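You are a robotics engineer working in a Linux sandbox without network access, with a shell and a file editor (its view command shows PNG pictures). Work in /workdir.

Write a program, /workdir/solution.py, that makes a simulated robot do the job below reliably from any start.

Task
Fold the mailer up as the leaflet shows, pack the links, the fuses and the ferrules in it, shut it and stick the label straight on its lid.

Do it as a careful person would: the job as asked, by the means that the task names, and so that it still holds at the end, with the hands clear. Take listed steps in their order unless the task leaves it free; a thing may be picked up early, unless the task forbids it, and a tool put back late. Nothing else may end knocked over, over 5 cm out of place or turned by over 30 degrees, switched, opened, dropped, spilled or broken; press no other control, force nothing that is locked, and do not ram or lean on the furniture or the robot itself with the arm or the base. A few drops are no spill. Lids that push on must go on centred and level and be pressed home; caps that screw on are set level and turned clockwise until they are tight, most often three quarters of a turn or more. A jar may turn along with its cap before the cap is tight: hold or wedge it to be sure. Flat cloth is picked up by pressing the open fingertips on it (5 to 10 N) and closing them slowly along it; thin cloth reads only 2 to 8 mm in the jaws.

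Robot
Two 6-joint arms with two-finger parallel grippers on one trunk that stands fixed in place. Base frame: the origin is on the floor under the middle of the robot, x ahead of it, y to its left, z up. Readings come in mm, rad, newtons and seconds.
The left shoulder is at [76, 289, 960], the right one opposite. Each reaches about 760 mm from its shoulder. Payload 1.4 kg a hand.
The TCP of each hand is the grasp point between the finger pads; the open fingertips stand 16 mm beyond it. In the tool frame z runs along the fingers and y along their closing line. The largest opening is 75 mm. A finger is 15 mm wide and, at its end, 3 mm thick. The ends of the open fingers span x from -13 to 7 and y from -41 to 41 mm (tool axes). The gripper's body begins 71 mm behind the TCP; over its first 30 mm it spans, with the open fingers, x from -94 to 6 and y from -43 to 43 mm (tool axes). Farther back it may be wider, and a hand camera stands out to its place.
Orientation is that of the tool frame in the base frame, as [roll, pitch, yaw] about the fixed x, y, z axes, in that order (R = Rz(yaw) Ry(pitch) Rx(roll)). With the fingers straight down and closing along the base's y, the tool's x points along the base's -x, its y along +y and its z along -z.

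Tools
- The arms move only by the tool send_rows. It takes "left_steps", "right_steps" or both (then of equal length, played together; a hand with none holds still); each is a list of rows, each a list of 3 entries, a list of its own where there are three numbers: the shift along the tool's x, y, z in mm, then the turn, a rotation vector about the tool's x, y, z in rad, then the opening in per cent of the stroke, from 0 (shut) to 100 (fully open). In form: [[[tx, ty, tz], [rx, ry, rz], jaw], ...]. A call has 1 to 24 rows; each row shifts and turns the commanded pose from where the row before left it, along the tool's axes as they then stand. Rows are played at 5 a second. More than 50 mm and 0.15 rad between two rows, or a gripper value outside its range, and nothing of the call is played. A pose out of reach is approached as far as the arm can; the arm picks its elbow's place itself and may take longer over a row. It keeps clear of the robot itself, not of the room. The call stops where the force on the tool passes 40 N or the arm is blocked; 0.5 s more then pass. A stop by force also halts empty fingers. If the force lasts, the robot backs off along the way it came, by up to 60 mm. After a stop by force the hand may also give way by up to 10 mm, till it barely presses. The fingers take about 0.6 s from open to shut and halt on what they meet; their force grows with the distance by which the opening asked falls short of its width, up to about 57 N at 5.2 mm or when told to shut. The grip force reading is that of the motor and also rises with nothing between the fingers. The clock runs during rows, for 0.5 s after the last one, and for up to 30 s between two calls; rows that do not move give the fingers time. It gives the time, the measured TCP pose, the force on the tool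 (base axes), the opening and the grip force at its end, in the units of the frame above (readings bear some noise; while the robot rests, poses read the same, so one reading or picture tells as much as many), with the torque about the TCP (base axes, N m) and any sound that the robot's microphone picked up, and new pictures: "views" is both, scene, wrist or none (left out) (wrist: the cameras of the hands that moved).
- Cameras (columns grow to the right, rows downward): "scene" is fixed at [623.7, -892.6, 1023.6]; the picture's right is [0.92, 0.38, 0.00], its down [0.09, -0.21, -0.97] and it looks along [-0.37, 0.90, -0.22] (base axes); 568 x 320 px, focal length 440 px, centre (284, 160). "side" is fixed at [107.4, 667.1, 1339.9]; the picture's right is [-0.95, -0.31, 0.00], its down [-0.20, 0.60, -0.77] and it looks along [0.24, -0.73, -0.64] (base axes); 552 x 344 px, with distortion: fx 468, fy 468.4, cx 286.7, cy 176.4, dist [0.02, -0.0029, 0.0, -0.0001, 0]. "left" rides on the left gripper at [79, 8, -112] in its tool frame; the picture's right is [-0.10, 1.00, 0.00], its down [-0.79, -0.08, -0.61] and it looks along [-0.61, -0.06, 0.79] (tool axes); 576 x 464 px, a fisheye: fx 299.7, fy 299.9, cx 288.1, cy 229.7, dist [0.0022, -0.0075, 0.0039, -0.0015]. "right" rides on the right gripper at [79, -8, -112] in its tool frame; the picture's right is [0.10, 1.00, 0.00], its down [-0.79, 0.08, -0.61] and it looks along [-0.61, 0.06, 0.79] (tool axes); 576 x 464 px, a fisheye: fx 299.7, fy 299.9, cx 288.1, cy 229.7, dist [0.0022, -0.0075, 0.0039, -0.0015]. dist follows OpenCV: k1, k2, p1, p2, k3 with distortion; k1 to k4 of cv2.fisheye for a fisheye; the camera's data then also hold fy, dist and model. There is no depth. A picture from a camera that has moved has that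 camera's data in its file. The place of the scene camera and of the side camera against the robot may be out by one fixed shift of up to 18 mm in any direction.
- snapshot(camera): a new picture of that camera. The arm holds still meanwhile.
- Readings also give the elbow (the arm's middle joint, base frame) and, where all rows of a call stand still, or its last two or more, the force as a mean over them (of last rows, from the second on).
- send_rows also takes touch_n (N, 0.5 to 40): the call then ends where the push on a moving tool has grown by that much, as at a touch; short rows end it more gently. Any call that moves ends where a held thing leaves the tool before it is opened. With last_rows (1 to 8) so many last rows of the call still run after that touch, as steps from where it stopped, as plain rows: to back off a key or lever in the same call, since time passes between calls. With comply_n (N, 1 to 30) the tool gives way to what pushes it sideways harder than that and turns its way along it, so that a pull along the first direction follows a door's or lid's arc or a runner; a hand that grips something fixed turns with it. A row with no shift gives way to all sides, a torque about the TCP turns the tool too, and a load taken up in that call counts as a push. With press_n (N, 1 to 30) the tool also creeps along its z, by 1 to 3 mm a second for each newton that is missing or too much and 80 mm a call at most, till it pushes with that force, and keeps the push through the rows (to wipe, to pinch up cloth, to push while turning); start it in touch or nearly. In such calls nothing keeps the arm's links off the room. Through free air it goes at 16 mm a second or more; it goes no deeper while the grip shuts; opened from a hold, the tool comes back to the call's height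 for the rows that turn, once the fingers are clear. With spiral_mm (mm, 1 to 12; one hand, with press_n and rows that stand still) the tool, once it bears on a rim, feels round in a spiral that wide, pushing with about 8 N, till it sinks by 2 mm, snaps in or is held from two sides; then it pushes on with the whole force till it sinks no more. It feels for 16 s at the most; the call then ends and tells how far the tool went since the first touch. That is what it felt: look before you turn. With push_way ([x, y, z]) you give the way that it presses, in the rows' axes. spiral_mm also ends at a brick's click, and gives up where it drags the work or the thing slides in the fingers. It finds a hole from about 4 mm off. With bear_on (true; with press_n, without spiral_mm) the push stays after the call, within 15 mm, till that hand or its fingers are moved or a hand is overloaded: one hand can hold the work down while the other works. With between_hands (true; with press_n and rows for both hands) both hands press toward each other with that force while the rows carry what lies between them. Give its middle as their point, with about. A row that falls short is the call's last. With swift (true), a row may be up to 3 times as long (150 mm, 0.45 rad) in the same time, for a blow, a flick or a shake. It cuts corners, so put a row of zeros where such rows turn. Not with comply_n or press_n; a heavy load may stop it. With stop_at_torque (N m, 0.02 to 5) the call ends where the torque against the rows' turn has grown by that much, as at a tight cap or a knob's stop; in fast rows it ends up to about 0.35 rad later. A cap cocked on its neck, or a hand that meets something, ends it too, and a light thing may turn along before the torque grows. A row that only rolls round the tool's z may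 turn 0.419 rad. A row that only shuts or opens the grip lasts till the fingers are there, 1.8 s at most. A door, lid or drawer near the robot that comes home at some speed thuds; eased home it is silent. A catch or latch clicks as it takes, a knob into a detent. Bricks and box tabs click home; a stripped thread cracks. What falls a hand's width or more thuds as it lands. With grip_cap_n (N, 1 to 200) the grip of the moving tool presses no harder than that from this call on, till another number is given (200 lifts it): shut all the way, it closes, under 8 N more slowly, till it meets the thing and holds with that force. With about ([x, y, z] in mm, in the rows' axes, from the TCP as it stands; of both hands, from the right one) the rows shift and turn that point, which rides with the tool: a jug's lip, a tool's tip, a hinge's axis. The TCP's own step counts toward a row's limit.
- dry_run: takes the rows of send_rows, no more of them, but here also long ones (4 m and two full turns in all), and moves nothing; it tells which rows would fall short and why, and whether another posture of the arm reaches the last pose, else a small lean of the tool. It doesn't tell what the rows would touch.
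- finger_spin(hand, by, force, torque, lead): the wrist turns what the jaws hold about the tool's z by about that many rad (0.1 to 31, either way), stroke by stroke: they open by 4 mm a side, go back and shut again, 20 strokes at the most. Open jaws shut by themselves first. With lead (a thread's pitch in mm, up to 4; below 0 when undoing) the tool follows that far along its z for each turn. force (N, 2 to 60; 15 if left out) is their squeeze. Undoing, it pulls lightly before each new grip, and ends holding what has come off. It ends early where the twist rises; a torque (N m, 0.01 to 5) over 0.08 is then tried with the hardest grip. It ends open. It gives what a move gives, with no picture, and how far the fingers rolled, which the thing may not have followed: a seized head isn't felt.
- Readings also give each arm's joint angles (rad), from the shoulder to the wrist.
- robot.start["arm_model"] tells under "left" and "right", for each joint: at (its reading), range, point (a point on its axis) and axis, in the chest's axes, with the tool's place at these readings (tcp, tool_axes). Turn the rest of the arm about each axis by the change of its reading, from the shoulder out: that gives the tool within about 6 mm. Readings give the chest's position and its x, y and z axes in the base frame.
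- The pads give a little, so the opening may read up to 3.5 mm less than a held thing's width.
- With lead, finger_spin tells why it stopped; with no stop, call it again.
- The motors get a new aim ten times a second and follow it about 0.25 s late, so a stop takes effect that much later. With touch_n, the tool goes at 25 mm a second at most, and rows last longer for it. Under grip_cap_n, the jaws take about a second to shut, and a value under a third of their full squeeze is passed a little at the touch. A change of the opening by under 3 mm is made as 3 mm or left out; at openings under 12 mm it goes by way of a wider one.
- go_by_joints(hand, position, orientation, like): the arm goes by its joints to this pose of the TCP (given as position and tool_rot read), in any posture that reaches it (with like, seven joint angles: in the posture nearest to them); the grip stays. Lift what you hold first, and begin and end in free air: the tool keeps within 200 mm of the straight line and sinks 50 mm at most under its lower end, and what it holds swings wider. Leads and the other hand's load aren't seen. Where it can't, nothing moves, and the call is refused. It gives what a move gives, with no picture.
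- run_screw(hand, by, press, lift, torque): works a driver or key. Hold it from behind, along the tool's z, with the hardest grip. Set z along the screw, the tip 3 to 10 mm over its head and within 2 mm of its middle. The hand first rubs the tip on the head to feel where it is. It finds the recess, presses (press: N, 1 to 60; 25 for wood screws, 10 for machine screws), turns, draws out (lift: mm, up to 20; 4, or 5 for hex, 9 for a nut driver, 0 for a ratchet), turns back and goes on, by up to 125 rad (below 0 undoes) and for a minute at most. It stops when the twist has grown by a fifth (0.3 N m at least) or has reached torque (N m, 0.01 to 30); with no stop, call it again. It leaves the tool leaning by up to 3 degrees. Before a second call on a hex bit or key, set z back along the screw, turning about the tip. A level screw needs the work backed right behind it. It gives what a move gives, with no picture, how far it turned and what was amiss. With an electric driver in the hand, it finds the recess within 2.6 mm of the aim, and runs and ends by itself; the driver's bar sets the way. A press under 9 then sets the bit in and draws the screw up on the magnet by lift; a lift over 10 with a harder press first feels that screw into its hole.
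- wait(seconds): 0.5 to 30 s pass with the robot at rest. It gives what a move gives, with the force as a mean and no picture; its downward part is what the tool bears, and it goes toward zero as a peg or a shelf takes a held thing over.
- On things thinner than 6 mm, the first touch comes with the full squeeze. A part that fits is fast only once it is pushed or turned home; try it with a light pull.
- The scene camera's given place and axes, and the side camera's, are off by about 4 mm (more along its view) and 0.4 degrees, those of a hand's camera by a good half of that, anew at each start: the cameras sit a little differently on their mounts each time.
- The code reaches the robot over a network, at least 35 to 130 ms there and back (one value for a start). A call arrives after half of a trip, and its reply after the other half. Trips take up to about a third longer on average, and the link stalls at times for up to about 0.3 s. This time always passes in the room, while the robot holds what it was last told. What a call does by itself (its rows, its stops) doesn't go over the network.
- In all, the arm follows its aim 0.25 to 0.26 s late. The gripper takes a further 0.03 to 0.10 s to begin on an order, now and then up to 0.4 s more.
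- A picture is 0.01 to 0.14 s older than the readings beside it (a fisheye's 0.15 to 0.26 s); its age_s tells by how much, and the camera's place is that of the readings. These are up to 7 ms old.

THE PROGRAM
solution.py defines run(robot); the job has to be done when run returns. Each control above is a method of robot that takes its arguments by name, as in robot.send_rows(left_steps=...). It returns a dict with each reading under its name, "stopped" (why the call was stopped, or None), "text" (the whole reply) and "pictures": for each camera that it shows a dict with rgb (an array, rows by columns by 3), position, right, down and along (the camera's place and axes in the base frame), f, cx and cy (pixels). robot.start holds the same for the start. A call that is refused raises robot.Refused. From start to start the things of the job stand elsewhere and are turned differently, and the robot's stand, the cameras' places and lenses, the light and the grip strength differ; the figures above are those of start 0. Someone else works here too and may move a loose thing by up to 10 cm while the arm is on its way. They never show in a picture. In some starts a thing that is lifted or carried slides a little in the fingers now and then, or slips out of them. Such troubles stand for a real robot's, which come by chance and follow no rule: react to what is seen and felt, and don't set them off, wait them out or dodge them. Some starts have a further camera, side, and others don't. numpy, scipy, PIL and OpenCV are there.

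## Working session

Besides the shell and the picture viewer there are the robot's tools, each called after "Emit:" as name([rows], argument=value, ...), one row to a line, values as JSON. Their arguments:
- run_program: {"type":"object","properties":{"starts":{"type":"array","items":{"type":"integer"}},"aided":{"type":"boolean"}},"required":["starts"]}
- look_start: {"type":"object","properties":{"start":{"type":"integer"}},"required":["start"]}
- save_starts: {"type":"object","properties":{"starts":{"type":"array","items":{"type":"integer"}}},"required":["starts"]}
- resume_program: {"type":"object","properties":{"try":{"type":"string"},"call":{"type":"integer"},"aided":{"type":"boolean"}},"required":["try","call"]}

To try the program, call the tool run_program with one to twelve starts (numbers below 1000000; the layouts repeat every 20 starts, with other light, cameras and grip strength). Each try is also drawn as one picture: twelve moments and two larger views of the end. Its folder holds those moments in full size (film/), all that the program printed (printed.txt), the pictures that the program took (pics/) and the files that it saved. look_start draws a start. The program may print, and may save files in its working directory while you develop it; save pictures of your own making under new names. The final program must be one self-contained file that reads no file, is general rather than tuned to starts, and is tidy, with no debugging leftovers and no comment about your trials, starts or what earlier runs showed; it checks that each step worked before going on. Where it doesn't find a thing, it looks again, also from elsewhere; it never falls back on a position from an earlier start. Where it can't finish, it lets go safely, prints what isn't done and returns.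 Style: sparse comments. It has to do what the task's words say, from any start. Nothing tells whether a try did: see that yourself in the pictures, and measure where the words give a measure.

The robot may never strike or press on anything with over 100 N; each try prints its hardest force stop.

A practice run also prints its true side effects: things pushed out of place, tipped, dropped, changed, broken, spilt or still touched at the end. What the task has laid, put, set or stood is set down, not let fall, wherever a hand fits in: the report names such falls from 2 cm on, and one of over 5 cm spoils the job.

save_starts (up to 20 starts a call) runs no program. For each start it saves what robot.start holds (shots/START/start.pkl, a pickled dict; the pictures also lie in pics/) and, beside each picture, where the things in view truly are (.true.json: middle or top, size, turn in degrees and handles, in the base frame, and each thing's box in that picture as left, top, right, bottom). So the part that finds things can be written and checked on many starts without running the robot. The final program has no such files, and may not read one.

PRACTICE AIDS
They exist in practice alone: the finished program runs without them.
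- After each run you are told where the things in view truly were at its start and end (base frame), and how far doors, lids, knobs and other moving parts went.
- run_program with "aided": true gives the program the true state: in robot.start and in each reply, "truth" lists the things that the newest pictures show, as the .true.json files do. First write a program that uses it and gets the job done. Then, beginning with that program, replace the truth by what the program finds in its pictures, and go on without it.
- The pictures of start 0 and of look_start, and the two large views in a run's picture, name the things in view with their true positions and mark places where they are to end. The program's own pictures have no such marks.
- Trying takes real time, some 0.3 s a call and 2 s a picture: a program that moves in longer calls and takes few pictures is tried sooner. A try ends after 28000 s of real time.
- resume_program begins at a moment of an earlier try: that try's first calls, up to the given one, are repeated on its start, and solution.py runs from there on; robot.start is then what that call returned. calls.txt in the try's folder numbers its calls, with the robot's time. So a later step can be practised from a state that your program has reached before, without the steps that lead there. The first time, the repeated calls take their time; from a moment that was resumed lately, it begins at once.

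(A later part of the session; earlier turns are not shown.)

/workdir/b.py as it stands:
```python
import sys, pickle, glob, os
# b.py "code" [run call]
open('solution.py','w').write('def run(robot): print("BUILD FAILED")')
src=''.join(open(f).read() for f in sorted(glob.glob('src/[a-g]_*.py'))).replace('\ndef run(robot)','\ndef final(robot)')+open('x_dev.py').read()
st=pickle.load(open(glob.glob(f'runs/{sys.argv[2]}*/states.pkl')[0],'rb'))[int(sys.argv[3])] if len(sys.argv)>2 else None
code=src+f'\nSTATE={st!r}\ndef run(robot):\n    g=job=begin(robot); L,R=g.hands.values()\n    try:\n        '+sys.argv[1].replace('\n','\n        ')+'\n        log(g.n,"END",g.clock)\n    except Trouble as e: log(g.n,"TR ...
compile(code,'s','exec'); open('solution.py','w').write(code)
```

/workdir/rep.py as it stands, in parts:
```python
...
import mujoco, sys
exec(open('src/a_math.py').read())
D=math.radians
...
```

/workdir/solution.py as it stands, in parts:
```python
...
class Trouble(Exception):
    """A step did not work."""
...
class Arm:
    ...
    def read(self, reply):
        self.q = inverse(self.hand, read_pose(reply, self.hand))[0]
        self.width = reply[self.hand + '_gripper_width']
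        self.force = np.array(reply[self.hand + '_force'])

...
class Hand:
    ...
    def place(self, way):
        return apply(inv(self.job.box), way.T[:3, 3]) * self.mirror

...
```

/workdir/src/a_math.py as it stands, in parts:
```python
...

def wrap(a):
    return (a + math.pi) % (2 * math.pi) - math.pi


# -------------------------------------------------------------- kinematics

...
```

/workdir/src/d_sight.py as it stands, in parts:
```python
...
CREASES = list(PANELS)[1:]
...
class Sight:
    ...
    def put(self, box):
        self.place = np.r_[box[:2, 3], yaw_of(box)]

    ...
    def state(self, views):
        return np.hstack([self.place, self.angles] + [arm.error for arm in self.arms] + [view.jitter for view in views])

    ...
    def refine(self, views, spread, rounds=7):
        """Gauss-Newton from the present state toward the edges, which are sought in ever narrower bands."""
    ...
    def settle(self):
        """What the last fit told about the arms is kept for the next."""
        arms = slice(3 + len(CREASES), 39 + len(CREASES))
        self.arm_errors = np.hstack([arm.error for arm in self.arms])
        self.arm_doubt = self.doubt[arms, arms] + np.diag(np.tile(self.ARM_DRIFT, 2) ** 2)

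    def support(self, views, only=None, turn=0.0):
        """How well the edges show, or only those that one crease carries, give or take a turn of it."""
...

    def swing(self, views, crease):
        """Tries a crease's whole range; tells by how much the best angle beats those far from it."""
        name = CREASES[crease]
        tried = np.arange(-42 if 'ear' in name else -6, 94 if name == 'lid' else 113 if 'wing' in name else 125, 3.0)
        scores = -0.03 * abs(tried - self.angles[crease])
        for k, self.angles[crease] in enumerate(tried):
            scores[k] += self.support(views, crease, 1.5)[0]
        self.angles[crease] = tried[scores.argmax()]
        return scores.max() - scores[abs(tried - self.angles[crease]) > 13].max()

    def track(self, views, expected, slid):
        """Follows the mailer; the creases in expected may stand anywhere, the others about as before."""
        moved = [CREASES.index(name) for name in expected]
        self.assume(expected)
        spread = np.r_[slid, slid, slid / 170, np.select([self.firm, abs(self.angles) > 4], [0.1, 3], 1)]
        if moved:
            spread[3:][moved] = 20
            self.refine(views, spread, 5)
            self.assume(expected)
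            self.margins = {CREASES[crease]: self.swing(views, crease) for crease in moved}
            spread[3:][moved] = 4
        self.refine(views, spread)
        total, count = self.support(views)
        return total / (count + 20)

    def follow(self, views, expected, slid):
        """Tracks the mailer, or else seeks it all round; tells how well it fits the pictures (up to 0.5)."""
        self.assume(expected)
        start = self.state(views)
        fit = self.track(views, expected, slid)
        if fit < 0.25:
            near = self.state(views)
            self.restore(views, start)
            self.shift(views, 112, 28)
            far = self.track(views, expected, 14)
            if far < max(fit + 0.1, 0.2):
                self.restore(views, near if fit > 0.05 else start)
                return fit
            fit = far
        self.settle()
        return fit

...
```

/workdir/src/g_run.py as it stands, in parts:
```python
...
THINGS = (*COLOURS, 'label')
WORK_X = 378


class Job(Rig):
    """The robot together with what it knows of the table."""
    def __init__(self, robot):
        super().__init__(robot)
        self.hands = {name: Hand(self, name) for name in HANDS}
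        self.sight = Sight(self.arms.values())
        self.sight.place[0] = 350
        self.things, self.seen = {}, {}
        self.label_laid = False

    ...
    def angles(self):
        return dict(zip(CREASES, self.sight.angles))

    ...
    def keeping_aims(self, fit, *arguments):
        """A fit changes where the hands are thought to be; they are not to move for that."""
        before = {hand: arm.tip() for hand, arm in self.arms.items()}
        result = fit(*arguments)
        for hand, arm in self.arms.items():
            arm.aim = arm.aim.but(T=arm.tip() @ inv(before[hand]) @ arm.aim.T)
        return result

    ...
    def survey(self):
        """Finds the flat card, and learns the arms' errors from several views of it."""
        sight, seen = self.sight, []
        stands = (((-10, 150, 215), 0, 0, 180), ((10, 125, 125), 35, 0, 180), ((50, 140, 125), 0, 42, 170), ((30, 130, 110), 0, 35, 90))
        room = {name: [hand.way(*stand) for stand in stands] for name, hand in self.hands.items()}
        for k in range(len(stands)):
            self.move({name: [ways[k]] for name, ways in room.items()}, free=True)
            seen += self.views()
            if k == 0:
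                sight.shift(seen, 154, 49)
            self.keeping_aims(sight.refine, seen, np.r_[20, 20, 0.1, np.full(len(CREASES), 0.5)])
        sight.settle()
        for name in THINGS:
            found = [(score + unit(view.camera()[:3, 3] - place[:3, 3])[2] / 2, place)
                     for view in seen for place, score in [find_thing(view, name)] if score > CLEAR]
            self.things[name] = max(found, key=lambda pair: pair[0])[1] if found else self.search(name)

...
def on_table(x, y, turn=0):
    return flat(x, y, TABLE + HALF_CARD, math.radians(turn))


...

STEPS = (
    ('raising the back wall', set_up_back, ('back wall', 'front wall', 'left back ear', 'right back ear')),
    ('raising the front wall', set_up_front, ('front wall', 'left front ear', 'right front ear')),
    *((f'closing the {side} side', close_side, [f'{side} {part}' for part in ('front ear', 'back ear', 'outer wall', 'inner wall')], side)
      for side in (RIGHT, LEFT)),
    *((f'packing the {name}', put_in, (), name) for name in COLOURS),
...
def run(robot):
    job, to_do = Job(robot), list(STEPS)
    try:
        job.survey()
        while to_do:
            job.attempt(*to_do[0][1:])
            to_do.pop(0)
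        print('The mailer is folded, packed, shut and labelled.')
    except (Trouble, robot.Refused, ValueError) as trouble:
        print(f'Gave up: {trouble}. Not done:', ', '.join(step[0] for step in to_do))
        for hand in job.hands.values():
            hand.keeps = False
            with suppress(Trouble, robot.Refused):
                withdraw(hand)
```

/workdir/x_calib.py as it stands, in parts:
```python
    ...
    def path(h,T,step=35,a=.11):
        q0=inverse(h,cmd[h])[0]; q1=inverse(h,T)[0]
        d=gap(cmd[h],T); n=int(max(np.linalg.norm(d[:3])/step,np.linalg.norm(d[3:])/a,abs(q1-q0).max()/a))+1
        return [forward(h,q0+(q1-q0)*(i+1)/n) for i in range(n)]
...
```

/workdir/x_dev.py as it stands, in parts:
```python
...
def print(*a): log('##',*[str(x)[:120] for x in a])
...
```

```bash
cd /workdir && cat src/e_fold.py
```

```text
# ----------------------------------------------------------------- holding

def hold(hand, u, v, back=0, out=40, cam=90, jaw=0, press=20):
    """Presses the card on the table."""
    def at(z, **changes):
        return hand.way((u, v, z), back, out, cam, jaw, **changes)
    hand.approach(at(60), at(22))
    hand.move(at(12), at(0, step=4), at(1, force=(0, 0, -press)))


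def let_go(hand, up=60):
    way = hand.aim
    hand.reach(way.but(load=NO_LOAD), way.moved(UP * up))


def rest(hand, z=150):
    return hand.way((-20, 190, z), 10, 30, 120)


def withdraw(hand):
    """From wherever it is, the hand sets down a carton, lets go and backs away."""
    if hand.aim.jaw == 0 and hand.arm.width > 30:
        with suppress(Trouble):
            hand.move(hand.aim.moved(UP * (5 - hand.place(hand.aim)[2]), 5), touch_n=8)
    way = hand.aim.but(load=NO_LOAD, jaw=0 if hand.keeps else min(max(hand.aim.jaw, hand.arm.width + 30), 75), step=15)
    out = way.drawn_back(np.clip((110 - hand.place(way)[2]) * 1.3, 30, 120))
    _, v, z = hand.place(out)
    hand.move(way.but(jaw=hand.aim.jaw), way, way)
    hand.reach(out, hand.shifted(out, (0, max(215 - v, 0), max(150 - z, 0))), rest(hand))


def grip_front_wall(hand, press=20):
    def at(jaw, **changes):
        return hand.way((-51.5, 32, 51), 0, 48, 90, jaw, **changes)
    hand.approach(hand.way((-50, 130, 140), 5, 40, 100, 44), at(44).drawn_back(50))
    hand.move(at(44, step=10), at(0), at(0), at(0), grip_cap_n=200)
    if hand.arm.width > 6:
        raise Trouble('the front wall is not between the fingers')
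    hand.move(at(0, force=(0, 0, -press)))


def free_front_wall(hand):
    way = hand.aim.but(load=NO_LOAD)
    hand.move(way, way.but(jaw=40), way.but(jaw=44))
    hand.reach(hand.aim.drawn_back(60), rest(hand))


def lies_at(job, goal, within=7):
    off = gap(job.box, goal)
    return norm(off[:2]) < within and abs(off[5]) < within / 160


def drag(job, goal):
    """Both hands press on the card, each where it has most room, and slide it to the goal."""
    us, v = ((-85, -30, 30, 85, 158), 102) if abs(job.sight.angles).max() < 7 else ((25,), 180)

    def ways(z, **changes):
        def amiss(way):
            return max(abs(T[0, 3] - 395) for T in (way.T, goal @ inv(job.box) @ way.T))
        return {name: min((hand.way((u, v, z), 0, 14, **changes) for u in us), key=amiss) for name, hand in job.hands.items()}

    def pull(to):
        """Tells whether the card followed."""
        before, paths = job.box, {}
        slides = {name: (job.aim(name), to @ inv(before) @ job.aim(name).T) for name in HANDS}
        shifts = {name: end[:3, 3] - way.T[:3, 3] for name, (way, end) in slides.items()}
        rows = max(map(norm, shifts.values())) / 9
        for name, (way, end) in slides.items():
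            pulling = way.pushing(shifts[name] / max(norm(shifts[name]), 8) * 3.5)
            paths[name] = [pulling, pulling.but(T=end, step=max(norm(shifts[name]), 1) / rows), way.but(T=end)]
        job.move(paths)
        job.sight.put(blend(before, to, 0.9))
        job.look(slid=15)
        return norm(gap(before, job.box) * (1, 1, 1, 0, 0, 150)) > 0.5 * norm(shifts[LEFT])
    if lies_at(job, goal):
        return
    job.move(together(ways(100), ways(30)), free=True)
    job.look()
    job.move(together(ways(12), ways(0, step=4), ways(1.4, force=(0, 0, -7))))
    via = job.detour(goal)
    if via is not None:
        pull(via)
    for _ in range(3):
        if lies_at(job, goal) or not pull(goal):
            break
    job.move({name: [job.aim(name).but(load=NO_LOAD), job.aim(name).moved(UP * 70)] for name in HANDS}, free=True)
    job.look()


def slide(hand, goal):
    """Moves the box by the wall that the hand holds."""
    job, load = hand.job, hand.aim.load
    for _ in range(3):
        if lies_at(job, goal):
            break
        ways = {name: job.aim(name).but(load=NO_LOAD, step=12) for name in HANDS}
        job.move({name: [way, way.but(T=goal @ inv(job.box) @ way.T)] for name, way in ways.items()})
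        job.sight.put(goal)
        job.look(slid=15)
    hand.move(hand.aim.but(T=hand.arm.tip(), load=load))


def together(*stages):
    return {name: [stage[name] for stage in stages] for name in HANDS}


# ------------------------------------------------------ front and back wall

STANDS = 85


def pin(hand, hinge, toward, length, to=60, press=9, follow=0.5, **lean):
    """Raises a flat panel by pushing on its far edge toward its crease."""
    holder, key, r = hand.other, 'out' if toward[1] else 'back', length + 2
    at, held = hand.flap(hinge, toward, **lean), holder.aim

    def arc(a, press, radius=r, n=-1.4, push=1.5, step=7):
        return at(a, radius, n, push, press, step=step, **{key: lean.get(key, 0) + follow * max(a - 8, 0)})
    hand.reach(at(0, r + 12, 30), at(0, r + 12, 14))
    hand.move(at(0, r + 12, 4, step=10), at(0, r + 12, -2.4, step=2.5), at(0, r + 12, -1.4, -6))
    hand.job.move({hand.name: [at(0, r + 1, -1.4, -5.5, 3, step=2.5)] + [at(0, r, -1.4, -5.5, press * f) for f in (0.6, 0.8, 1)],
                   holder.name: [held] * 4 + [held.pushing(hand.vector(np.r_[toward, 0]) * 3.5)]})
    rising = zip(np.linspace(10, to, 4)[1:], (press, press * 0.8, press * 0.6))
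    hand.move(arc(0, press, push=0), arc(10, press, step=5), *[arc(a, p) for a, p in rising])
    hand.job.move({hand.name: [arc(to, 0), arc(to, 0, length + 25, 10, 0, 10)], holder.name: [held]})


def hold_side(hand):
    if not hand.aim.load.any():
        hold(hand, -5, 155, out=41, jaw=68, press=30)


def take_ear(hand):
    """Raises the back ear and takes it as a handle."""
    job, holder, ear = hand.job, hand.other, hand.name + ' back ear'
    if job.angles[ear] < 15:
        job.move({hand.name: [hand.way((84, 141, 90), 4, 2)], holder.name: [holder.way((88, 30, 90), 10, 40, 150)]}, free=True)
        hold(holder, 88, 30, 10, 40, 150)
        for _ in range(3):
            pin(hand, (84, 79.9), (0, 1), 47, to=50, back=4, out=2)
            job.look({ear: 22})
            if job.angles[ear] > 14:
                break
        let_go(holder)
        job.need(ear, 14)
    if job.angles['front wall'] < 12:
        hold(holder, -73, 60, -5, 36, 102, press=18)
    else:
        hold_side(holder)
    at = hand.flap((92, 79.9), (0, 1), out=45, back=-24, step=8, jaw=40, pad=1)
    hand.reach(at(0, 62, 45, step=20), at(0, 62, 20))
    hand.move(at(0, 60, 3), at(0, 44, 2, step=5))
    hand.move(*[at(a, r, -1.4, 1.5) for a, r in ((14, 41), (30, 37), (45, 32), (45, 26))],
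              at(45, 26, -1.4, jaw=3), *[at(45, 26, jaw=0)] * 3, grip_cap_n=35)
    return hand.aim.but(T=hand.arm.tip())


def crease_walls(hand):
    """By the ear the card is tipped up round the front crease, and then the back wall round its own."""
    job, holder = hand.job, hand.other
    grip = take_ear(hand)

    def lifted(u, a, push=0.0):
        return hand.turned(grip, (u, 0, 0), (0, -1, 0), a).but(step=12).pushing(hand.vector(forth(a)) * push)
    if job.angles['front wall'] < 12:
        hand.move(*[lifted(-51.5, a, 1.5) for a in (15, 30, 45, 57)])
        job.wait(6)
        hand.move(lifted(-51.5, 42, 0.5), lifted(-51.5, 28))
        holder.move(holder.aim.but(load=NO_LOAD), holder.shifted(holder.aim, (-10, 25, 50)))
        job.move({hand.name: [lifted(-51.5, 14), grip], holder.name: [holder.way((-60, 140, 80), 0, 45, 95)]})
        job.look({'front wall': 26, hand.name + ' back ear': 42})
        hold_side(holder)
    hand.move(*[lifted(51.5, a, 0.5) for a in (15, 30, 45, 65)])
    job.wait(5)
    down = lifted(51.5, 27)
    hand.move(lifted(51.5, 42, 0.5), down, down.but(jaw=30))
    hand.reach(hand.aim.drawn_back(50), hand.way((120, 185, 150), 20, 55))
    job.look({'back wall': 28, hand.name + ' back ear': 24})


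def overfold(hand, at, end):
    """Card springs far back, so a wall is pressed well past upright and kept there a while."""
    hand.move(*[at(a, step=8).pushing(hand.vector((-0.2 * end, 0, -1)) * press) for a, press in ((146, 8.5), (154, 14))])
    hand.job.wait(8)


def raise_back_wall(hand):
    job = hand.job
    hold_side(hand.other)
    flap = hand.flap((51.5, 0), (1, 0), along=48, step=15)

    def at(a, r=57, out=45, push=0, **changes):
        return flap(a, r, -4, push, out=out, back=np.interp(a, (35, 80, 115, 140), (30, 0, 0, -16)), **changes)
    start = job.need('back wall', 15)
    arc = ((45, 183, 64, 1), (65, 174, 64, 1), (80, 155, 60, 1), (100, 130, 50, 1.5), (120, 108, 45, 1.8))
    hand.reach(at(start + 12, 190, 58, along=125), at(start - 14, 188, 62, along=108))
    hand.move(at(start - 14, 188, 64), at(start, 187, 64, 0.5), *[at(*stage) for stage in arc if stage[0] > start + 5],
              at(130, 80, 45, 2.5, step=8), at(140, 57, 45, 3.6, step=8))
    overfold(hand, at, 1)
    hand.move(at(136, 62), at(118, 100, 50), at(98, 135, 60), at(74, 140, 60))
    hand.reach(at(66, 140, 60, along=160), rest(hand))
    let_go(hand.other)
    hand.other.reach(rest(hand.other))
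    job.look({'back wall': 88, 'left back ear': -20, 'right back ear': -20})
    job.need('back wall', STANDS)


def raise_front_wall(hand):
    """The finger's face takes the wall's raised edge and carries it round."""
    job = hand.job
    hold_side(hand.other)
    start = job.need('front wall', 8)
    flap = hand.flap((-51.5, -35), (-1, 0), cam=90, step=7)
    deep = min(71 * sind(start), 15)
    half = 2 + 0.156 * deep

    def on_edge(a, push=2.5, press=4, away=0, **changes):
        back = np.interp(a, (20, 55), (2, 14))
        w = a + back
        r, n = (71 - deep * sind(w) + half * cosd(w), -1.4 - deep * cosd(w) - half * sind(w)) if w < 99 else (71 - deep, -4)
        return flap(a, r + away, n, push, press * np.clip((69 - w) / 60, 0, 1), back=back, out=np.interp(a, (15, 50), (0, 22)), **changes)

    def at(a, push=0, step=10):
        return flap(a, 57, -4, push, along=10, back=8, out=25, step=step)
    first = on_edge(start, 0, 0, 10)
    hand.reach(hand.way((-30, 200, 130), 0, 20, 130), hand.way((-110, 150, 110), 2, 0, 90), first.moved(UP * (30 + deep), 25))
    hand.move(first.moved(UP * 5, 10), first.but(step=2.5), on_edge(start, 0, 2, 1, step=2.5),
              *[on_edge(a) for a in (start + 1, 35, 50, 70, 90) if a > start], at(100, 2.7), at(118, 2.8), at(140, 3.4))
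    overfold(hand, at, -1)
    hand.move(*[at(a) for a in (140, 120, 100, 80, 70)])
    hand.reach(hand.shifted(at(68), (0, 0, 70)), hand.way((-70, 130, 140), 5, 30, 100), rest(hand))
    let_go(hand.other)
    hand.other.reach(rest(hand.other))
    job.look({'front wall': 88, 'left front ear': -15, 'right front ear': -15})
    job.need('front wall', STANDS - 2)


# ---------------------------------------------------------------- the sides

# Per ear angle: the hand's lean, the way it leans (0 outward, 90 to the front) and its camera's way.
BACK_EAR = ((0, 28, 50, 75, 100, 125, 155), (46, 51, 54, 56, 55, 48, 47), (2, 22, 36, 50, 58, 78, 90),
            (180, 188, 195, 193, 185, 180, 180))
FRONT_EAR = ((0, 30, 60, 90, 125, 155), (45, 45, 45, 45, 45, 45), (26, 13, 6, 3, -2, -5), (90, 90, 88, 86, 85, 85))


def behind_flap(hand, hinge, end, angle, r, z, table, push=0, gap=5, step=9):
    """The fingertip behind a flap that swings about an upright crease at the back (end 1) or front (-1)."""
    lean, way, cam = (np.interp(angle, table[0], row) for row in table[1:])
    radial, ahead = np.array([-end * sind(angle), cosd(angle), 0]), np.array([-end * cosd(angle), -sind(angle), 0])
    return hand.way(np.r_[hinge, z] + radial * r - ahead * gap, atand(tand(lean) * sind(way)),
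                    atand(tand(lean) * cosd(way)), cam, force=ahead * push, step=step)


def fold_ear(hand, end, low):
    """A wall that nothing holds tips over unless its ear is pushed at the very foot."""
    job = hand.job
    name = f"{hand.name} {'back' if end > 0 else 'front'} ear"

    def at(e, r=31, push=0, gap=5):
        z = np.interp(e, (-5, 10, 40, 90), (8, 4, 4, 7)) if low else 15
        way = behind_flap(hand, (51.5 * end, 79.9), end, e, r, z, BACK_EAR if end > 0 else FRONT_EAR, push, gap)
        return way.pushing(-UP * push * low * np.interp(e, (0, 15, 40, 80), (0, 2, 2, 0)))
    arc = ((-12, 36), (0, 36), (20, 36), (40, 35), (60, 33), (80, 31), (100, 30), (120, 30), (138, 30), (152, 30))
    for more in (0, 0.7, 1.4):
        start = job.angles[name]
        if start > 80:
            break
        first = at(start, 38, gap=22 - 0.3 * min(start, 0))
        hand.reach(hand.shifted(first, (0, 50, 65), 25), hand.shifted(first, (0, 32, 20)))
        hand.move(hand.shifted(first, (0, 0, 4), 8),
                  *[at(e, r, 1 + more, np.interp(e, (0, 90, 150), (5, 2, -2))) for e, r in arc if e > start - 5])
        job.wait(8)
        hand.reach(at(130), at(100), at(75), hand.shifted(at(75), (0, 30, 10)), hand.shifted(at(75), (0, 60, 70)))
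        job.look({name: 94})
    job.need(name, 78, 112)


def trim_back_wall(hand, goal=86.5):
    """Short of upright the ear is in the side wall's way, past upright the wing; a touch on the wing sets it."""
    job = hand.job
    at = hand.flap((51.5, 0), (1, 0), out=58, along=112, step=10)
    beyond = {1: 1.5, -1: 1.5}
    for _ in range(4):
        start = job.angles['back wall']
        if abs(start - goal) <= 2.3:
            return
        way = 1 if start < goal else -1
        gap = -8.5 if way > 0 else 22
        near = at(start - 5 * way, 112, gap - 4 * way)
        clear = [hand.shifted(near, (0, 55, 25)), hand.shifted(near, (-50, 80, 45))]
        hand.reach(*clear[::-1])
        hand.move(near, at(goal + beyond[way] * way, 112, gap, 0.3 * way, step=5))
        hand.reach(near, *clear)
        job.look({'back wall': goal})
        beyond[way] += (goal - job.angles['back wall']) * way
    job.need('back wall', 82, 90)


def across(a):
    return np.array([0, cosd(a), sind(a)])


def on_inner_wall(outer, top, inner, r):
    """A point on the inner wall's back, r from its crease, and the way to push it on."""
    a = outer + top + inner
    return (0, 83.1, 0) + 71.1 * across(outer) + 6.9 * across(outer + top) + r * across(a) - 1.4 * across(a + 90), across(a + 90)


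def stand_side(hand):
    """Lifts the inner wall's edge, gets a finger under it and carries it up and in, the outer wall following."""
    job, side = hand.job, hand.name

    def under(outer, top, inner, depth, lean, back, push=1):
        a = max(outer + top + inner, 99 - lean)
        p = on_inner_wall(outer, top, inner, 69)[0] - depth * across(a) - 2 * across(a + 90)
        return hand.way(p, back, lean, force=across(a + 90) * push, step=8)
    hand.reach(hand.way((-25, 239, 90), 0, 2))
    pin(hand, (-25, 159), (0, 1), 69, to=68, press=11, follow=0.35, out=2)
    job.look({side + ' inner wall': 25})
    raised = job.need(side + ' inner wall', 10, 60)
    depth = min(69 * sind(raised), 20)
    first = under(0, 0, raised, depth, 25, 0, 0)
    hand.move(*[hand.shifted(first, (0, v, z), step) for v, z, step in ((25, 30, 20), (12, 3, 10), (10, -1, 3), (1, -1, 3))])
    hand.move(under(2, 8, raised + 10, depth, 30, 5), under(12, 10, raised + 15, 22, 32, 15), under(30, 10, raised + 12, 25, 35, 25),
              under(55, 8, raised + 8, 27, 35, 30), under(80, 8, raised + 8, 27, 32, 30), under(92, 10, raised + 10, 27, 30, 30))
    job.sight.assume({side + ' wall top': 10}, True)
    job.look({side + ' outer wall': 85, side + ' inner wall': 46})
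    job.need(side + ' outer wall', 65)


PALM = (6, 0, -88)
LATCHED = {'front ear': 89.5, 'back ear': 89.5, 'outer wall': 89.6, 'wall top': 92, 'inner wall': 87.5}


def astride(hand, v, z, jaw, down=0, roll=0, pry=0):
    """The fingers on both sides of the side wall, the palm on its rim, the inner fingertip prying outward."""
    way = hand.turned(hand.way((24, v, z), 43, 0, jaw=jaw, step=5), (0, v, 76), (1, 0, 0), roll)
    return way.pushing(hand.vector((0, -1.5 * (down > 0) - pry, -down)), PALM).pushing(hand.vector((0, pry, 0)))


def roll_side(hand):
    """One finger keeps the outer wall upright while the other rolls the inner wall over and down."""
    def one(a, lean, jaw):
        p, ahead = on_inner_wall(92, 12, a - 104, 42)
        return hand.way(p + (9, 0, 0), 39, lean, 180, jaw, -1, ahead * 2.5, 8)

    def two(a, r, z, u, press=1.5):
        p = (u, 81, 78) + r * across(a) - 1.4 * across(a + 90)
        d = (u, 82, z) - p
        return hand.way(p, 42, atand(-d[2] / d[1]), 180, min(75, norm(d)), -1, across(a + 90) * 2.3 - (0, press, 0), 7)
    hand.move(one(146, 8, 0), *[one(148, 8, jaw) for jaw in (15, 30, 45, 60, 75)], one(160, 28, 75))
    hand.move(two(170, 42, 60, 14), two(185, 43, 58, 16), two(205, 45, 51, 19), two(232, 45, 40, 22), two(248, 45, 33, 23, 2),
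              astride(hand, 78.5, 22, 16, 2), astride(hand, 77.5, 19, 16, 7), astride(hand, 77.5, 19, 16, 7))


def latch_side(hand):
    """The tab is pried outward over its narrow slot while the palm's pressure on the rim rises, eases and rises."""
    job = hand.job
    job.heard = ''
    v = hand.local(PALM)[1]
    for pry in (11, 14, 18, 9, 16) * 3:
        sweeps = (((16, 7, 7, 0), (16, 22, 8, 0), (16, 22, 10, pry / 2), (16, 22, 12, pry)),
                  ((16, 22, 12, pry), (16, 13, 12, pry), (16, 6, 12, pry), (16, 25, 12, pry), (16, 25, 12, pry / 2)),
                  ((16, 25, 12, pry / 2), (20, 24, 12, 0), (23, 8, 10, 0), (23, 24, 10, 0)))
        for stages in sweeps:
            if 'click' not in job.heard:
                hand.move(*[astride(hand, v, 17, *step) for a, b in zip(stages, stages[1:]) for step in np.linspace(a, b, 7)])
    hand.move(*[astride(hand, v + 2, 16, 26, 25, 3)] * 6, astride(hand, v, 21, 30), astride(hand, v, 32, 44))
    hand.reach(hand.shifted(astride(hand, 79.7, 32, 44), (-15, 0, 80), 15))
    if 'click' not in job.heard:
        raise Trouble(f'the {hand.name} tab did not click home')
    job.sight.assume({f'{hand.name} {name}': angle for name, angle in LATCHED.items()}, True)


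def fold_side(hand, first):
    hand.reach(hand.way((20, 200, 130), 5, 40))
    fold_ear(hand, 1, first)
    fold_ear(hand, -1, False)
    if first:
        trim_back_wall(hand)
    hand.reach(hand.way((-10, 210, 130), 5, 20, 135))
    stand_side(hand)
    roll_side(hand)
    latch_side(hand)
    hand.approach(rest(hand))
```

```bash
cd /workdir && cat src/f_pack.py src/c_card.py
```

```text
# ----------------------------------------------------------------- packing

WING_ROOM = 200


def over_box(hand, jaw=60, step=25):
    return hand.way((2, 0, 92), 33, 0, 180, jaw, step=step)


def round_wing(hand, jaw=60):
    return [hand.way((-15, v, 98), 33, 0, 180, jaw) for v in (120, 225)]


def pack(hand, name, floor):
    """Takes a carton by its long sides and sets it down in the box at the given height."""
    job = hand.job

    def held(up=0, jaw=0, step=25):
        return hand.way((8, 0, floor + 3.5 + up), 33, 0, 180, jaw, step=step)
    grip = inv(job.box @ pose((1, 0, floor + CARTON[2] / 2))) @ held().T

    def around(carton):
        ways = [Way(screw(carton[:3, 3], (0, -1, 0), tilt) @ carton @ flat(0, 0, 0, turn) @ grip, 66)
                for tilt in (0, 0.08, 0.16, 0.24) for turn in (0, math.pi)]
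        way = max(ways, key=lambda way: min(hand.arm.joints(way.moved(UP * 85))[1], 0.08))
        if hand.place(way)[1] < WING_ROOM - 25:
            raise Trouble(f'the {name} lie too near the box')
        return way

    def beside(way):
        u, v, _ = hand.place(way)
        return hand.way((min(u, 150), max(v, 225), 98), 33, 0, 180, way.jaw)
    hand.reach(*round_wing(hand), beside(around(job.things[name])))
    pick = around(job.fetch(name, hand, lambda carton: [around(carton).moved(UP * up, 25) for up in (80, 24)]))
    hand.move(pick.but(step=6), pick.but(jaw=52))
    hand.set_jaws(0, 8, grip_cap_n=7.5)
    if not 40 < hand.arm.width < 50:
        raise Trouble(f'the {name} are not between the fingers')
    above = hand.aim.moved(UP * 85, 12)
    hand.reach(above, beside(above), *round_wing(hand, 0)[::-1], over_box(hand, 0), carrying=True)
    job.look(strict=False)
    hand.reach(over_box(hand, 0), held(14, step=10), carrying=True)
    hand.move(held(1, step=4), carrying=True)
    hand.set_jaws(60, 4)
    hand.reach(over_box(hand, step=12))


def lies_inside(hand, name):
    """Looks into the box for a carton's colour."""
    hand.approach(over_box(hand))
    view = hand.job.seen[hand.name]
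    inside = apply(hand.job.box, grid((-44, 45, 2), (-66, 67, 2), 25))
    return np.sum(tone_at(view, colour_tone(view, name), inside) > 0.6) * 4 > 0.2 * CARTON[0] * PRINTED


# ---------------------------------------------------------------- shutting

LID_HINGE = np.array([51.5, 0, 70.9])
WING = ((0, 30, 60, 90, 120, 158), (52, 55, 58, 62, 65, 68), (-1, 4, 14, 27, 42, 52), (180,) * 6)


def on_lid(lid, r, n=HALF_CARD):
    return LID_HINGE + r * forth(lid) - n * forth(lid + 90)


def on_tuck(lid, tuck, r, n=HALF_CARD):
    return on_lid(lid, 100, 0) + r * forth(lid + tuck) - n * forth(lid + tuck + 90)


def grip_lid(hand):
    def at(jaw, **changes):
        return hand.way(on_lid(hand.job.angles['lid'], 42, 0) + (0, 60, 0), 0, 70, 90, jaw, **changes)
    hand.approach(hand.way((10, 200, 180), 5, 55, 100, 44), at(44).drawn_back(95))
    hand.move(at(44, step=12), at(0), at(0), at(0), grip_cap_n=200)
    if hand.arm.width > 6:
        raise Trouble('the lid is not between the fingers')
    hand.move(at(0, force=(-1.5, 0, -5)))


def free_lid(hand):
    way = hand.aim.but(load=NO_LOAD)
    hand.move(way, way.but(jaw=40), way.but(jaw=44))
    hand.reach(hand.aim.drawn_back(95), hand.way((-10, 200, 170), 5, 50, 100))


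def fold_tuck(hand, top=108):
    """The hand on the lid pushes back as hard as this one pushes on the flap."""
    job, holder = hand.job, hand.other
    held = holder.aim

    def at(k, n=5, push=0):
        p = on_tuck(0, k, np.interp(k, (0, 50), (55, 50)), n) + (0, 12, 0)
        return hand.way(p, np.interp(k, (20, 146), (-5, 22)), 42, 90, force=forth(k + 90) * push, step=10)
    start = job.angles['tuck flap']
    first = at(start, 18)
    hand.reach(hand.way((0, 170, 250), 0, 40, 100), hand.shifted(first, (0, 50, 40)))
    hand.move(first.but(step=12), at(start, 5, 2))
    arc = [at(k, 4, 4.5) for k in np.linspace(start, top, 20)]
    job.move({hand.name: arc, holder.name: [held.pushing(-way.load[:3] * (1, 1, 0)) for way in arc]})
    job.move({hand.name: [at(top), at(80), at(45)], holder.name: [held]})
    hand.reach(hand.shifted(at(45), (0, 60, 25)))
    job.look({'tuck flap': 57})
    job.need('tuck flap', 40, 80)


def fold_wing(hand):
    job, name = hand.job, hand.name + ' lid wing'

    def at(e, r=38, push=0, gap=5):
        return behind_flap(hand, (51.5, 72), 1, e, r, 108, WING, push, gap)
    for force in (3.8, 5.3, 6.8):
        start = max(job.angles[name] - 15, -5)
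        first = at(start, 40, gap=20)
        if start < 45:
            hand.reach(hand.shifted(first, (0, 45, 70), 25))
        hand.reach(hand.shifted(first, (0, 35, 25)))
        hand.move(first, *[at(e, push=np.interp(e, (90, 150), (2.4, force))) for e in np.linspace(start, 158, 9)])
        job.wait(8)
        hand.reach(at(135), at(105), at(75), hand.shifted(at(75), (0, 70, 25)))
        job.look({name: 92})
        if job.angles[name] > 86:
            break
    job.need(name, 83, 104)


def shut_lid(hand):
    """One fingertip on the tuck flap and one on the lid steer the flap in behind the front wall."""
    job = hand.job
    slack = job.angles['tuck flap']

    def between(far, near, force):
        line = far - near
        return hand.way((far + near) / 2 + (0, 10, 3), atand(line[2] / line[0]), 35, 90, norm(line), force=force, step=7)

    def flap_push(lid, tuck):
        return forth(lid + tuck + 90) * 4.5 * min(1, (tuck - slack) / 60)

    def lead(lid, tuck, jaw, n=HALF_CARD):
        near = on_tuck(lid, tuck, 42, n)
        return between(near - jaw * forth(85), near, flap_push(lid, tuck))

    def pinch(lid, tuck, r):
        return between(on_lid(lid, r), on_tuck(lid, tuck, 42), flap_push(lid, tuck) + forth(lid + 90) * np.interp(lid, (15, 50), (1.3, 3.3)))

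    def press(lid, jaw, back, down):
        return between(on_lid(lid, 68), on_lid(lid, 68) + jaw * forth(90 + back), (0, 0, -down))
    hand.approach(*[hand.shifted(lead(job.angles['lid'], slack, 60, 12), shift) for shift in ((-10, 80, 25), (0, 0, 15))])
    start = job.angles['lid']
    first = lead(start, slack, 60, 12)
    hand.move(first, lead(start + 2, 78, 60), lead(start + 6, 92, 54), pinch(15, 95, 80), pinch(24, 96, 76), pinch(33, 98, 72),
              pinch(38, 106, 69), pinch(41, 118, 67), pinch(44, 130, 66), pinch(52, 130, 66), pinch(63, 126, 66))
    hand.move(press(66, 52, 22, 4), press(76, 62, 8, 5), press(88, 62, 0, 8), press(91, 62, 0, 14))
    job.wait(20)
    hand.reach(press(88, 62, 0, 0), hand.shifted(press(88, 62, 0, 0), (0, 0, 70)))
    job.look({'lid': 91, 'tuck flap': 92})


# --------------------------------------------------------------- the label

LABEL_GRIP = 12.0
LID_TOP = 72.0


def label_way(frame, u, z, back=45, jaw=0, step=6):
    """The fingertips above or below the label's middle line; frame is where the label lies."""
    R = rot((0, math.radians(90 - back), 0)) @ axes((cosd(10), sind(10), 0), (0, 1, 0))
    return Way(frame @ pose((u - LABEL[0] / 2, 0, z), R), jaw, step=step)


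def peel_label(hand):
    """The label's end juts out over the feeder; the lower finger tilts it into line with the jaws as they close by stages."""
    job = hand.job

    def at(frame, u, z, jaw=0, step=5):
        room = [back for back in (45, 41, 37) if hand.arm.joints(label_way(frame, -30, 0, back))[1] > 0.08]
        return label_way(frame, u, z, max(room, default=33), jaw, step)
    frame = job.fetch('label', hand, lambda label: [at(label, -34, 61, 30, 25), at(label, -21, 13, 28, 15)])
    for u, z, jaw in ((-12, 0, 52), (27, 0, 52), (24, 2.5, 38), (21, 4.5, 25), (19, 6, 14)):
        hand.reach(at(frame, u, z, jaw))
    hand.move(*[at(frame, 19, 6)] * 4, grip_cap_n=200)
    hand.keeps = True
    hand.move(at(frame, 19, 18), at(frame, 21, 35), at(frame, 22, 60), at(frame, 12, 95, step=12))


def slanted(goal, a, lift=0):
    """The label tipped up round its far edge."""
    return goal @ pose(UP * lift) @ screw(np.r_[LABEL[0] / 2, 0, 0], (0, 1, 0), math.radians(a))


def label_goal(job):
    return job.box @ pose((1, -20, LID_TOP))


def watch(hand):
    return hand.way((95, 88, 175), -6, 31, 80)


def label_in_hand(hand):
    """The other hand looks by how much the label has turned in the fingers; None where it is not there."""
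    job, watcher = hand.job, hand.other
    job.move({hand.name: [label_way(slanted(label_goal(job), 47, 25), LABEL_GRIP, 0, 92, step=14)], watcher.name: [watch(watcher)]}, free=True)
    job.look(strict=False)
    usual = hand.arm.tip() @ inv(label_way(np.eye(4), LABEL_GRIP, 0, 90).T)
    return label_near(job.seen[watcher.name], usual)


def lay_label(hand, turned):
    """The label's far end is set on the lid and held there while the fingers slide out from under the near end."""
    job, helper = hand.job, hand.other
    goal, undo = label_goal(job), flat(0, 0, 0, np.clip(turned, -0.07, 0.02) - turned)

    def at(a, lift=0, back=45, **changes):
        return label_way(slanted(goal, a, lift) @ undo, LABEL_GRIP, 0, back + a, **changes)

    def on_label(u, z=0, press=0, **changes):
        return helper.way((u, 24, LID_TOP + z), -14, 35, 90, force=(0, 0, -press), **changes)
    hand.reach(at(47, 14, step=12))
    hand.move(at(45, -1, step=4), at(30), at(15, back=50), at(7, back=52))
    helper.reach(helper.shifted(on_label(27), (10, 60, 60)), on_label(27, 14))
    helper.move(on_label(27, step=4), on_label(27, press=6))
    hand.keeps, job.label_laid = False, True
    opened = at(7, back=52, jaw=12)
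    hand.move(opened, hand.shifted(opened, (-25, 0, 0), 4))
    hand.reach(hand.shifted(opened, (-33, 0, 43), 12), rest(hand))
    for u in range(17, -35, -12):
        helper.move(helper.aim.moved(UP * 9, 10), on_label(u, 9, step=10), on_label(u, step=4), *[on_label(u, press=7)] * 2)
    let_go(helper)


def label_on_lid(hand):
    hand.approach(watch(hand))
    return label_near(hand.job.seen[hand.name], label_goal(hand.job))


# -------------------------------------------------------------- the mailer
# Its frame lies in the middle of the bottom: u toward the lid, v to the left. Lengths are mm, angles degrees.

TABLE = 720.0
HALF_CARD = 1.4


class Panel(NamedTuple):
    parent: str
    hinge: tuple
    axis: tuple
    outline: list


def rect(u0, u1, v0, v1):
    return [(u0, v0), (u1, v0), (u1, v1), (u0, v1)]


def mailer_panels():
    ear = [(54.5, 79.9), (57, 127), (104, 127), (119, 103), (120.5, 79.9)]
    wing = [(125.5, 72), (127, 85), (131, 95), (142, 111), (155, 124), (167, 134), (194, 134), (216, 72)]
    inner = [(-48.3, 161.1), (48.3, 161.1), (45.5, 230), (-45.5, 230)]
    tuck = [(222.4, 68), (268, 66.5), (281, 61), (287, 47)]
    panels = {
        'bottom': Panel('', (0, 0), (0, 0), rect(-51.5, 51.5, -83.1, 83.1)),
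        'front wall': Panel('bottom', (-51.5, 0), (0, 1), rect(-122.4, -51.5, -79.9, 79.9)),
        'back wall': Panel('bottom', (51.5, 0), (0, -1), rect(51.5, 122.4, -79.9, 79.9)),
        'lid': Panel('back wall', (122.4, 0), (0, -1), rect(122.4, 222.4, -72, 72)),
        'tuck flap': Panel('lid', (222.4, 0), (0, -1), tuck + [(u, -v) for u, v in reversed(tuck)])}
    for hand, s in SIDE.items():
        for name, parent, hinge, outline in (
                ('front ear', 'front wall', 79.9, [(-u, v) for u, v in ear]),
                ('back ear', 'back wall', 79.9, ear),
                ('lid wing', 'lid', 72, wing),
                ('outer wall', 'bottom', 83.1, rect(-52.8, 52.8, 83.1, 154.2)),
                ('wall top', hand + ' outer wall', 154.2, rect(-48.5, 48.5, 154.2, 161.1)),
                ('inner wall', hand + ' wall top', 161.1, inner)):
            panels[f'{hand} {name}'] = Panel(parent, (0, s * hinge), (s, 0), [(u, s * v) for u, v in outline])
    return panels


PANELS = mailer_panels()


def panel_frames(angles):
    """Where each panel's flat coordinates lie in the mailer's frame."""
    frames = {'': np.eye(4)}
    for name, panel in PANELS.items():
        turn = screw(np.r_[panel.hinge, 0.0], np.r_[panel.axis, 0.0], math.radians(angles.get(name, 0)))
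        frames[name] = frames[panel.parent] @ turn
    return frames


def forth(a):
    """Straight up at 0, toward the front at 90."""
    return np.array([-sind(a), 0, cosd(a)])


class Hand:
    """One arm's moves in the mailer's frame, mirrored so that v points to that arm's side."""

    def __init__(self, job, name):
        self.job, self.name = job, name
        self.arm = job.arms[name]
        self.mirror = np.array([1, SIDE[name], 1])
        self.keeps = False

    @property
    def other(self):
        return self.job.hands[OTHER[self.name]]

    @property
    def aim(self):
        return self.arm.aim

    def vector(self, p):
        return self.job.box[:3, :3] @ (self.mirror * p)

    def local(self, p=(0, 0, 0)):
        return apply(inv(self.job.box) @ self.arm.tip(), p) * self.mirror

    def place(self, way):
        return apply(inv(self.job.box), way.T[:3, 3]) * self.mirror

    def way(self, p, back=0, out=0, cam=180, jaw=0, pad=0, force=(0, 0, 0), step=25):
        """Tips at p, the hand leaning back and outward, its camera toward cam; pad 1 or -1 puts one finger at p."""
        m = self.mirror
        R = axes(-m * (-tand(back), tand(out), 1), m * (cosd(cam), sind(cam), 0))
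        across = R[:, 1] * np.sign(R[:, 1] @ (m * (-1, 1, 0)))
        return Way(self.job.box @ pose(m * p - pad * jaw / 2 * across, R), jaw, np.r_[self.vector(force), 0, 0, 0], step)

    def shifted(self, way, shift, step=20):
        return way.moved(self.vector(shift), step)

    def turned(self, way, point, axis, angle):
        box, m = self.job.box, self.mirror
        turn = screw(m * np.array(point, float), m * np.array(axis) * m[1], math.radians(angle))
        return way.but(T=box @ turn @ inv(box) @ way.T)

    def flap(self, hinge, toward, along=0, **usual):
        """Ways at angle a, radius r and height n about a crease, pushing round it and pressing toward it."""
        flat_way = np.r_[toward, 0.0]

        def at(a, r, n=0, push=0, press=0, along=along, **changes):
            radial, ahead = flat_way * cosd(a) + UP * sind(a), UP * cosd(a) - flat_way * sind(a)
            p = np.r_[hinge, 0.0] + radial * r + ahead * n + along * abs(flat_way[[1, 0, 2]])
            return self.way(p, force=ahead * push - radial * press, **{**usual, **changes})
        return at

    def move(self, *ways, **options):
        self.job.move({self.name: list(ways)}, **options)

    def set_jaws(self, jaw, rows, **options):
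        """Gives the opening as one order; by way of narrower ones the jaws would squeeze harder than they are told."""
        self.arm.aim = self.aim.but(jaw=jaw)
        self.move(*[self.aim] * rows, **options)

    def reach(self, *ways, **options):
        self.move(*ways, free=True, **options)

    def approach(self, *ways, **options):
        self.reach(*ways, **options)
        self.job.look()
```

```bash
cd /workdir && python3 - <<'EOF'
import re
def sub(f, a, b):
    s = open(f).read()
    assert s.count(a) == 1, (f, a, s.count(a))
    open(f, 'w').write(s.replace(a, b))
D, G = 'src/d_sight.py', 'src/g_run.py'
sub(D, '''        """Tries a crease's whole range; tells by how much the best angle beats those far from it."""''',
       '''        """Tries a crease's whole range."""''')
sub(D, '''        return scores.max() - scores[abs(tried - self.angles[crease]) > 13].max()
''', '')
sub(D, '''            self.margins = {CREASES[crease]: self.swing(views, crease) for crease in moved}
''', '''            for crease in moved:
                self.swing(views, crease)
''')
sub(D, '''        self.refine(views, spread)
        total, count = self.support(views)
        return total / (count + 20)
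''', '''        self.refine(views, spread)
        return self.fit(views)
''')
sub(D, '''    def swing(self, views, crease):''', '''    def fit(self, views):
        """How well the mailer fits the pictures, up to 0.5."""
        total, count = self.support(views)
        return total / (count + 20)

    def swing(self, views, crease):''')
sub(D, '''"""Tracks the mailer, or else seeks it all round; tells how well it fits the pictures (up to 0.5)."""''',
       '''"""Tracks the mailer, or else seeks it all round; tells how well it fits."""''')
sub(G, '''        sight, seen = self.sight, []
''', '''        sight, seen, start = self.sight, [], self.sight.state([])
''')
sub(G, '''        sight.settle()
        for name in THINGS:''', '''        if sight.fit(seen) < 0.08:
            self.keeping_aims(sight.restore, [], start)
            raise Trouble('found no mailer')
        sight.settle()
        for name in THINGS:''')
sub(G, '''STEPS = (
''', '''STEPS = (
    ('finding the things', Job.survey, ()),
''')
sub(G, '''        job.survey()
''', '')
sub(G, '''WORK_X = 378
''', '''IN_FRONT = 350
WORK_X = 378
''')
sub(G, '''        self.sight.place[0] = 350
''', '''        self.sight.put(on_table(IN_FRONT, 0))
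''')
EOF
cat src/[a-g]_*.py > solution.py && python3 -m pyflakes solution.py; python3 - <<'EOF'
import ast, re, collections
s = open('/workdir/solution.py').read()
t = ast.parse(s)
names = set()
for n in ast.walk(t):
    if isinstance(n, (ast.FunctionDef, ast.ClassDef)): names.add(n.name)
    if isinstance(n, ast.Name) and isinstance(n.ctx, ast.Store): names.add(n.id)
    if isinstance(n, ast.Attribute) and isinstance(n.ctx, ast.Store): names.add(n.attr)
    if isinstance(n, ast.arg): names.add(n.arg)
print([n for n in names if len(re.findall(r'\b'+n+r'\b', s)) < 2])
print(max(map(len, s.splitlines())), len(s.splitlines()))
EOF
python3 -c "import solution; print(solution.STEPS[0])"; grep -n "margins\|survey\|swing" src/x_dev.py x_dev.py b.py 2>/dev/null | head; ls; ls src
```

```text
['wrap', 'run']
143 1861
('finding the things', <function Job.survey at 0x7f0046606fc0>, ())
x_dev.py:64:    def survey(s):
x_dev.py:65:        super().survey(); s.save()
x_dev.py:68:            log(s.n,'surveyed',s.changes(),'gauge',I(gap(s.true_box(),s.box)*(1,1,1,57,57,57)),*[n[0:2]+I((s.things[n][:3,3]-apply(s.gauge,s.true[n]['centre']))[:2]) for n in THINGS])
x_dev.py:78:        before,n,t=plain(s),s.n,time.process_time(); s.sight.margins={}
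x_dev.py:86:                    d=s.sight.angles[c]-A[c]; mg=s.sight.margins.get(name)
x_dev.py:91:            else: txt=f' fit{s.fit:.2f} box'+I(s.sight.place*(1,1,57.3))+''.join(f' {short(c)}={s.angles[c]:.0f}({g:.0f})' for c,g in s.sight.margins.items())
x_dev.py:119:    if not first: job.survey()
an.py
ang.py
b.py
brd.py
build.py
calib1.pkl
calib1.py
calib2.py
calib3.py
clr.py
coll.py
coll2.py
d.py
dry.py
e1.py
e2.py
ed.py
f.sh
fing.py
fitcap.py
flatfit.py
geo.py
layouts.py
lg.sh
log.txt
lq.sh
lr.sh
mini.py
mont.py
old
peel.sh
peel2.sh
pics
q.py
r
rep.py
runs
scan.py
see.py
shots
solution.py
src
st
start0
steps.py
steps_keep.py
steps_old.py
steps_v2.py
steps_v3.py
t.py
t2.py
t3.py
tab.py
v
w
x_cal.py
x_calib.py
x_card.py
x_dev.py
x_rig.py
a_math.py
b_motion.py
c_card.py
d_sight.py
e_fold.py
f_pack.py
g_run.py
python3.13: No module named pyflakes
```

```bash
cd /workdir && python3 - <<'EOF'
s = open('src/a_math.py').read()
a = '''def wrap(a):
    return (a + math.pi) % (2 * math.pi) - math.pi


'''
assert a in s
open('src/a_math.py','w').write(s.replace(a, ''))
d = open('x_dev.py').read()
if 'def wrap' not in d:
    open('x_dev.py','w').write('\n\n' + a + d)
EOF
cat src/[a-g]_*.py > solution.py && python3 - <<'EOF'
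import ast, builtins, symtable, sys
sys.path.insert(0, '/workdir')
import solution
s = open('/workdir/solution.py').read()
def walk(t):
    for sym in t.get_symbols():
        if sym.is_global() and sym.is_referenced() and not hasattr(solution, sym.get_name()) and not hasattr(builtins, sym.get_name()):
            print('undefined', sym.get_name(), t.get_name())
    for c in t.get_children(): walk(c)
walk(symtable.symtable(s, 'solution.py', 'exec'))
print('ok')
EOF
mkdir -p old/src_138 && cp src/* old/src_138/ && grep -n "#" solution.py | grep -v "# ---"
```

```text
undefined crease top
undefined P top
undefined N top
ok
332:# Its frame lies in the middle of the bottom: u toward the lid, v to the left. Lengths are mm, angles degrees.
1188:# Per ear angle: the hand's lean, the way it leans (0 outward, 90 to the front) and its camera's way.
```

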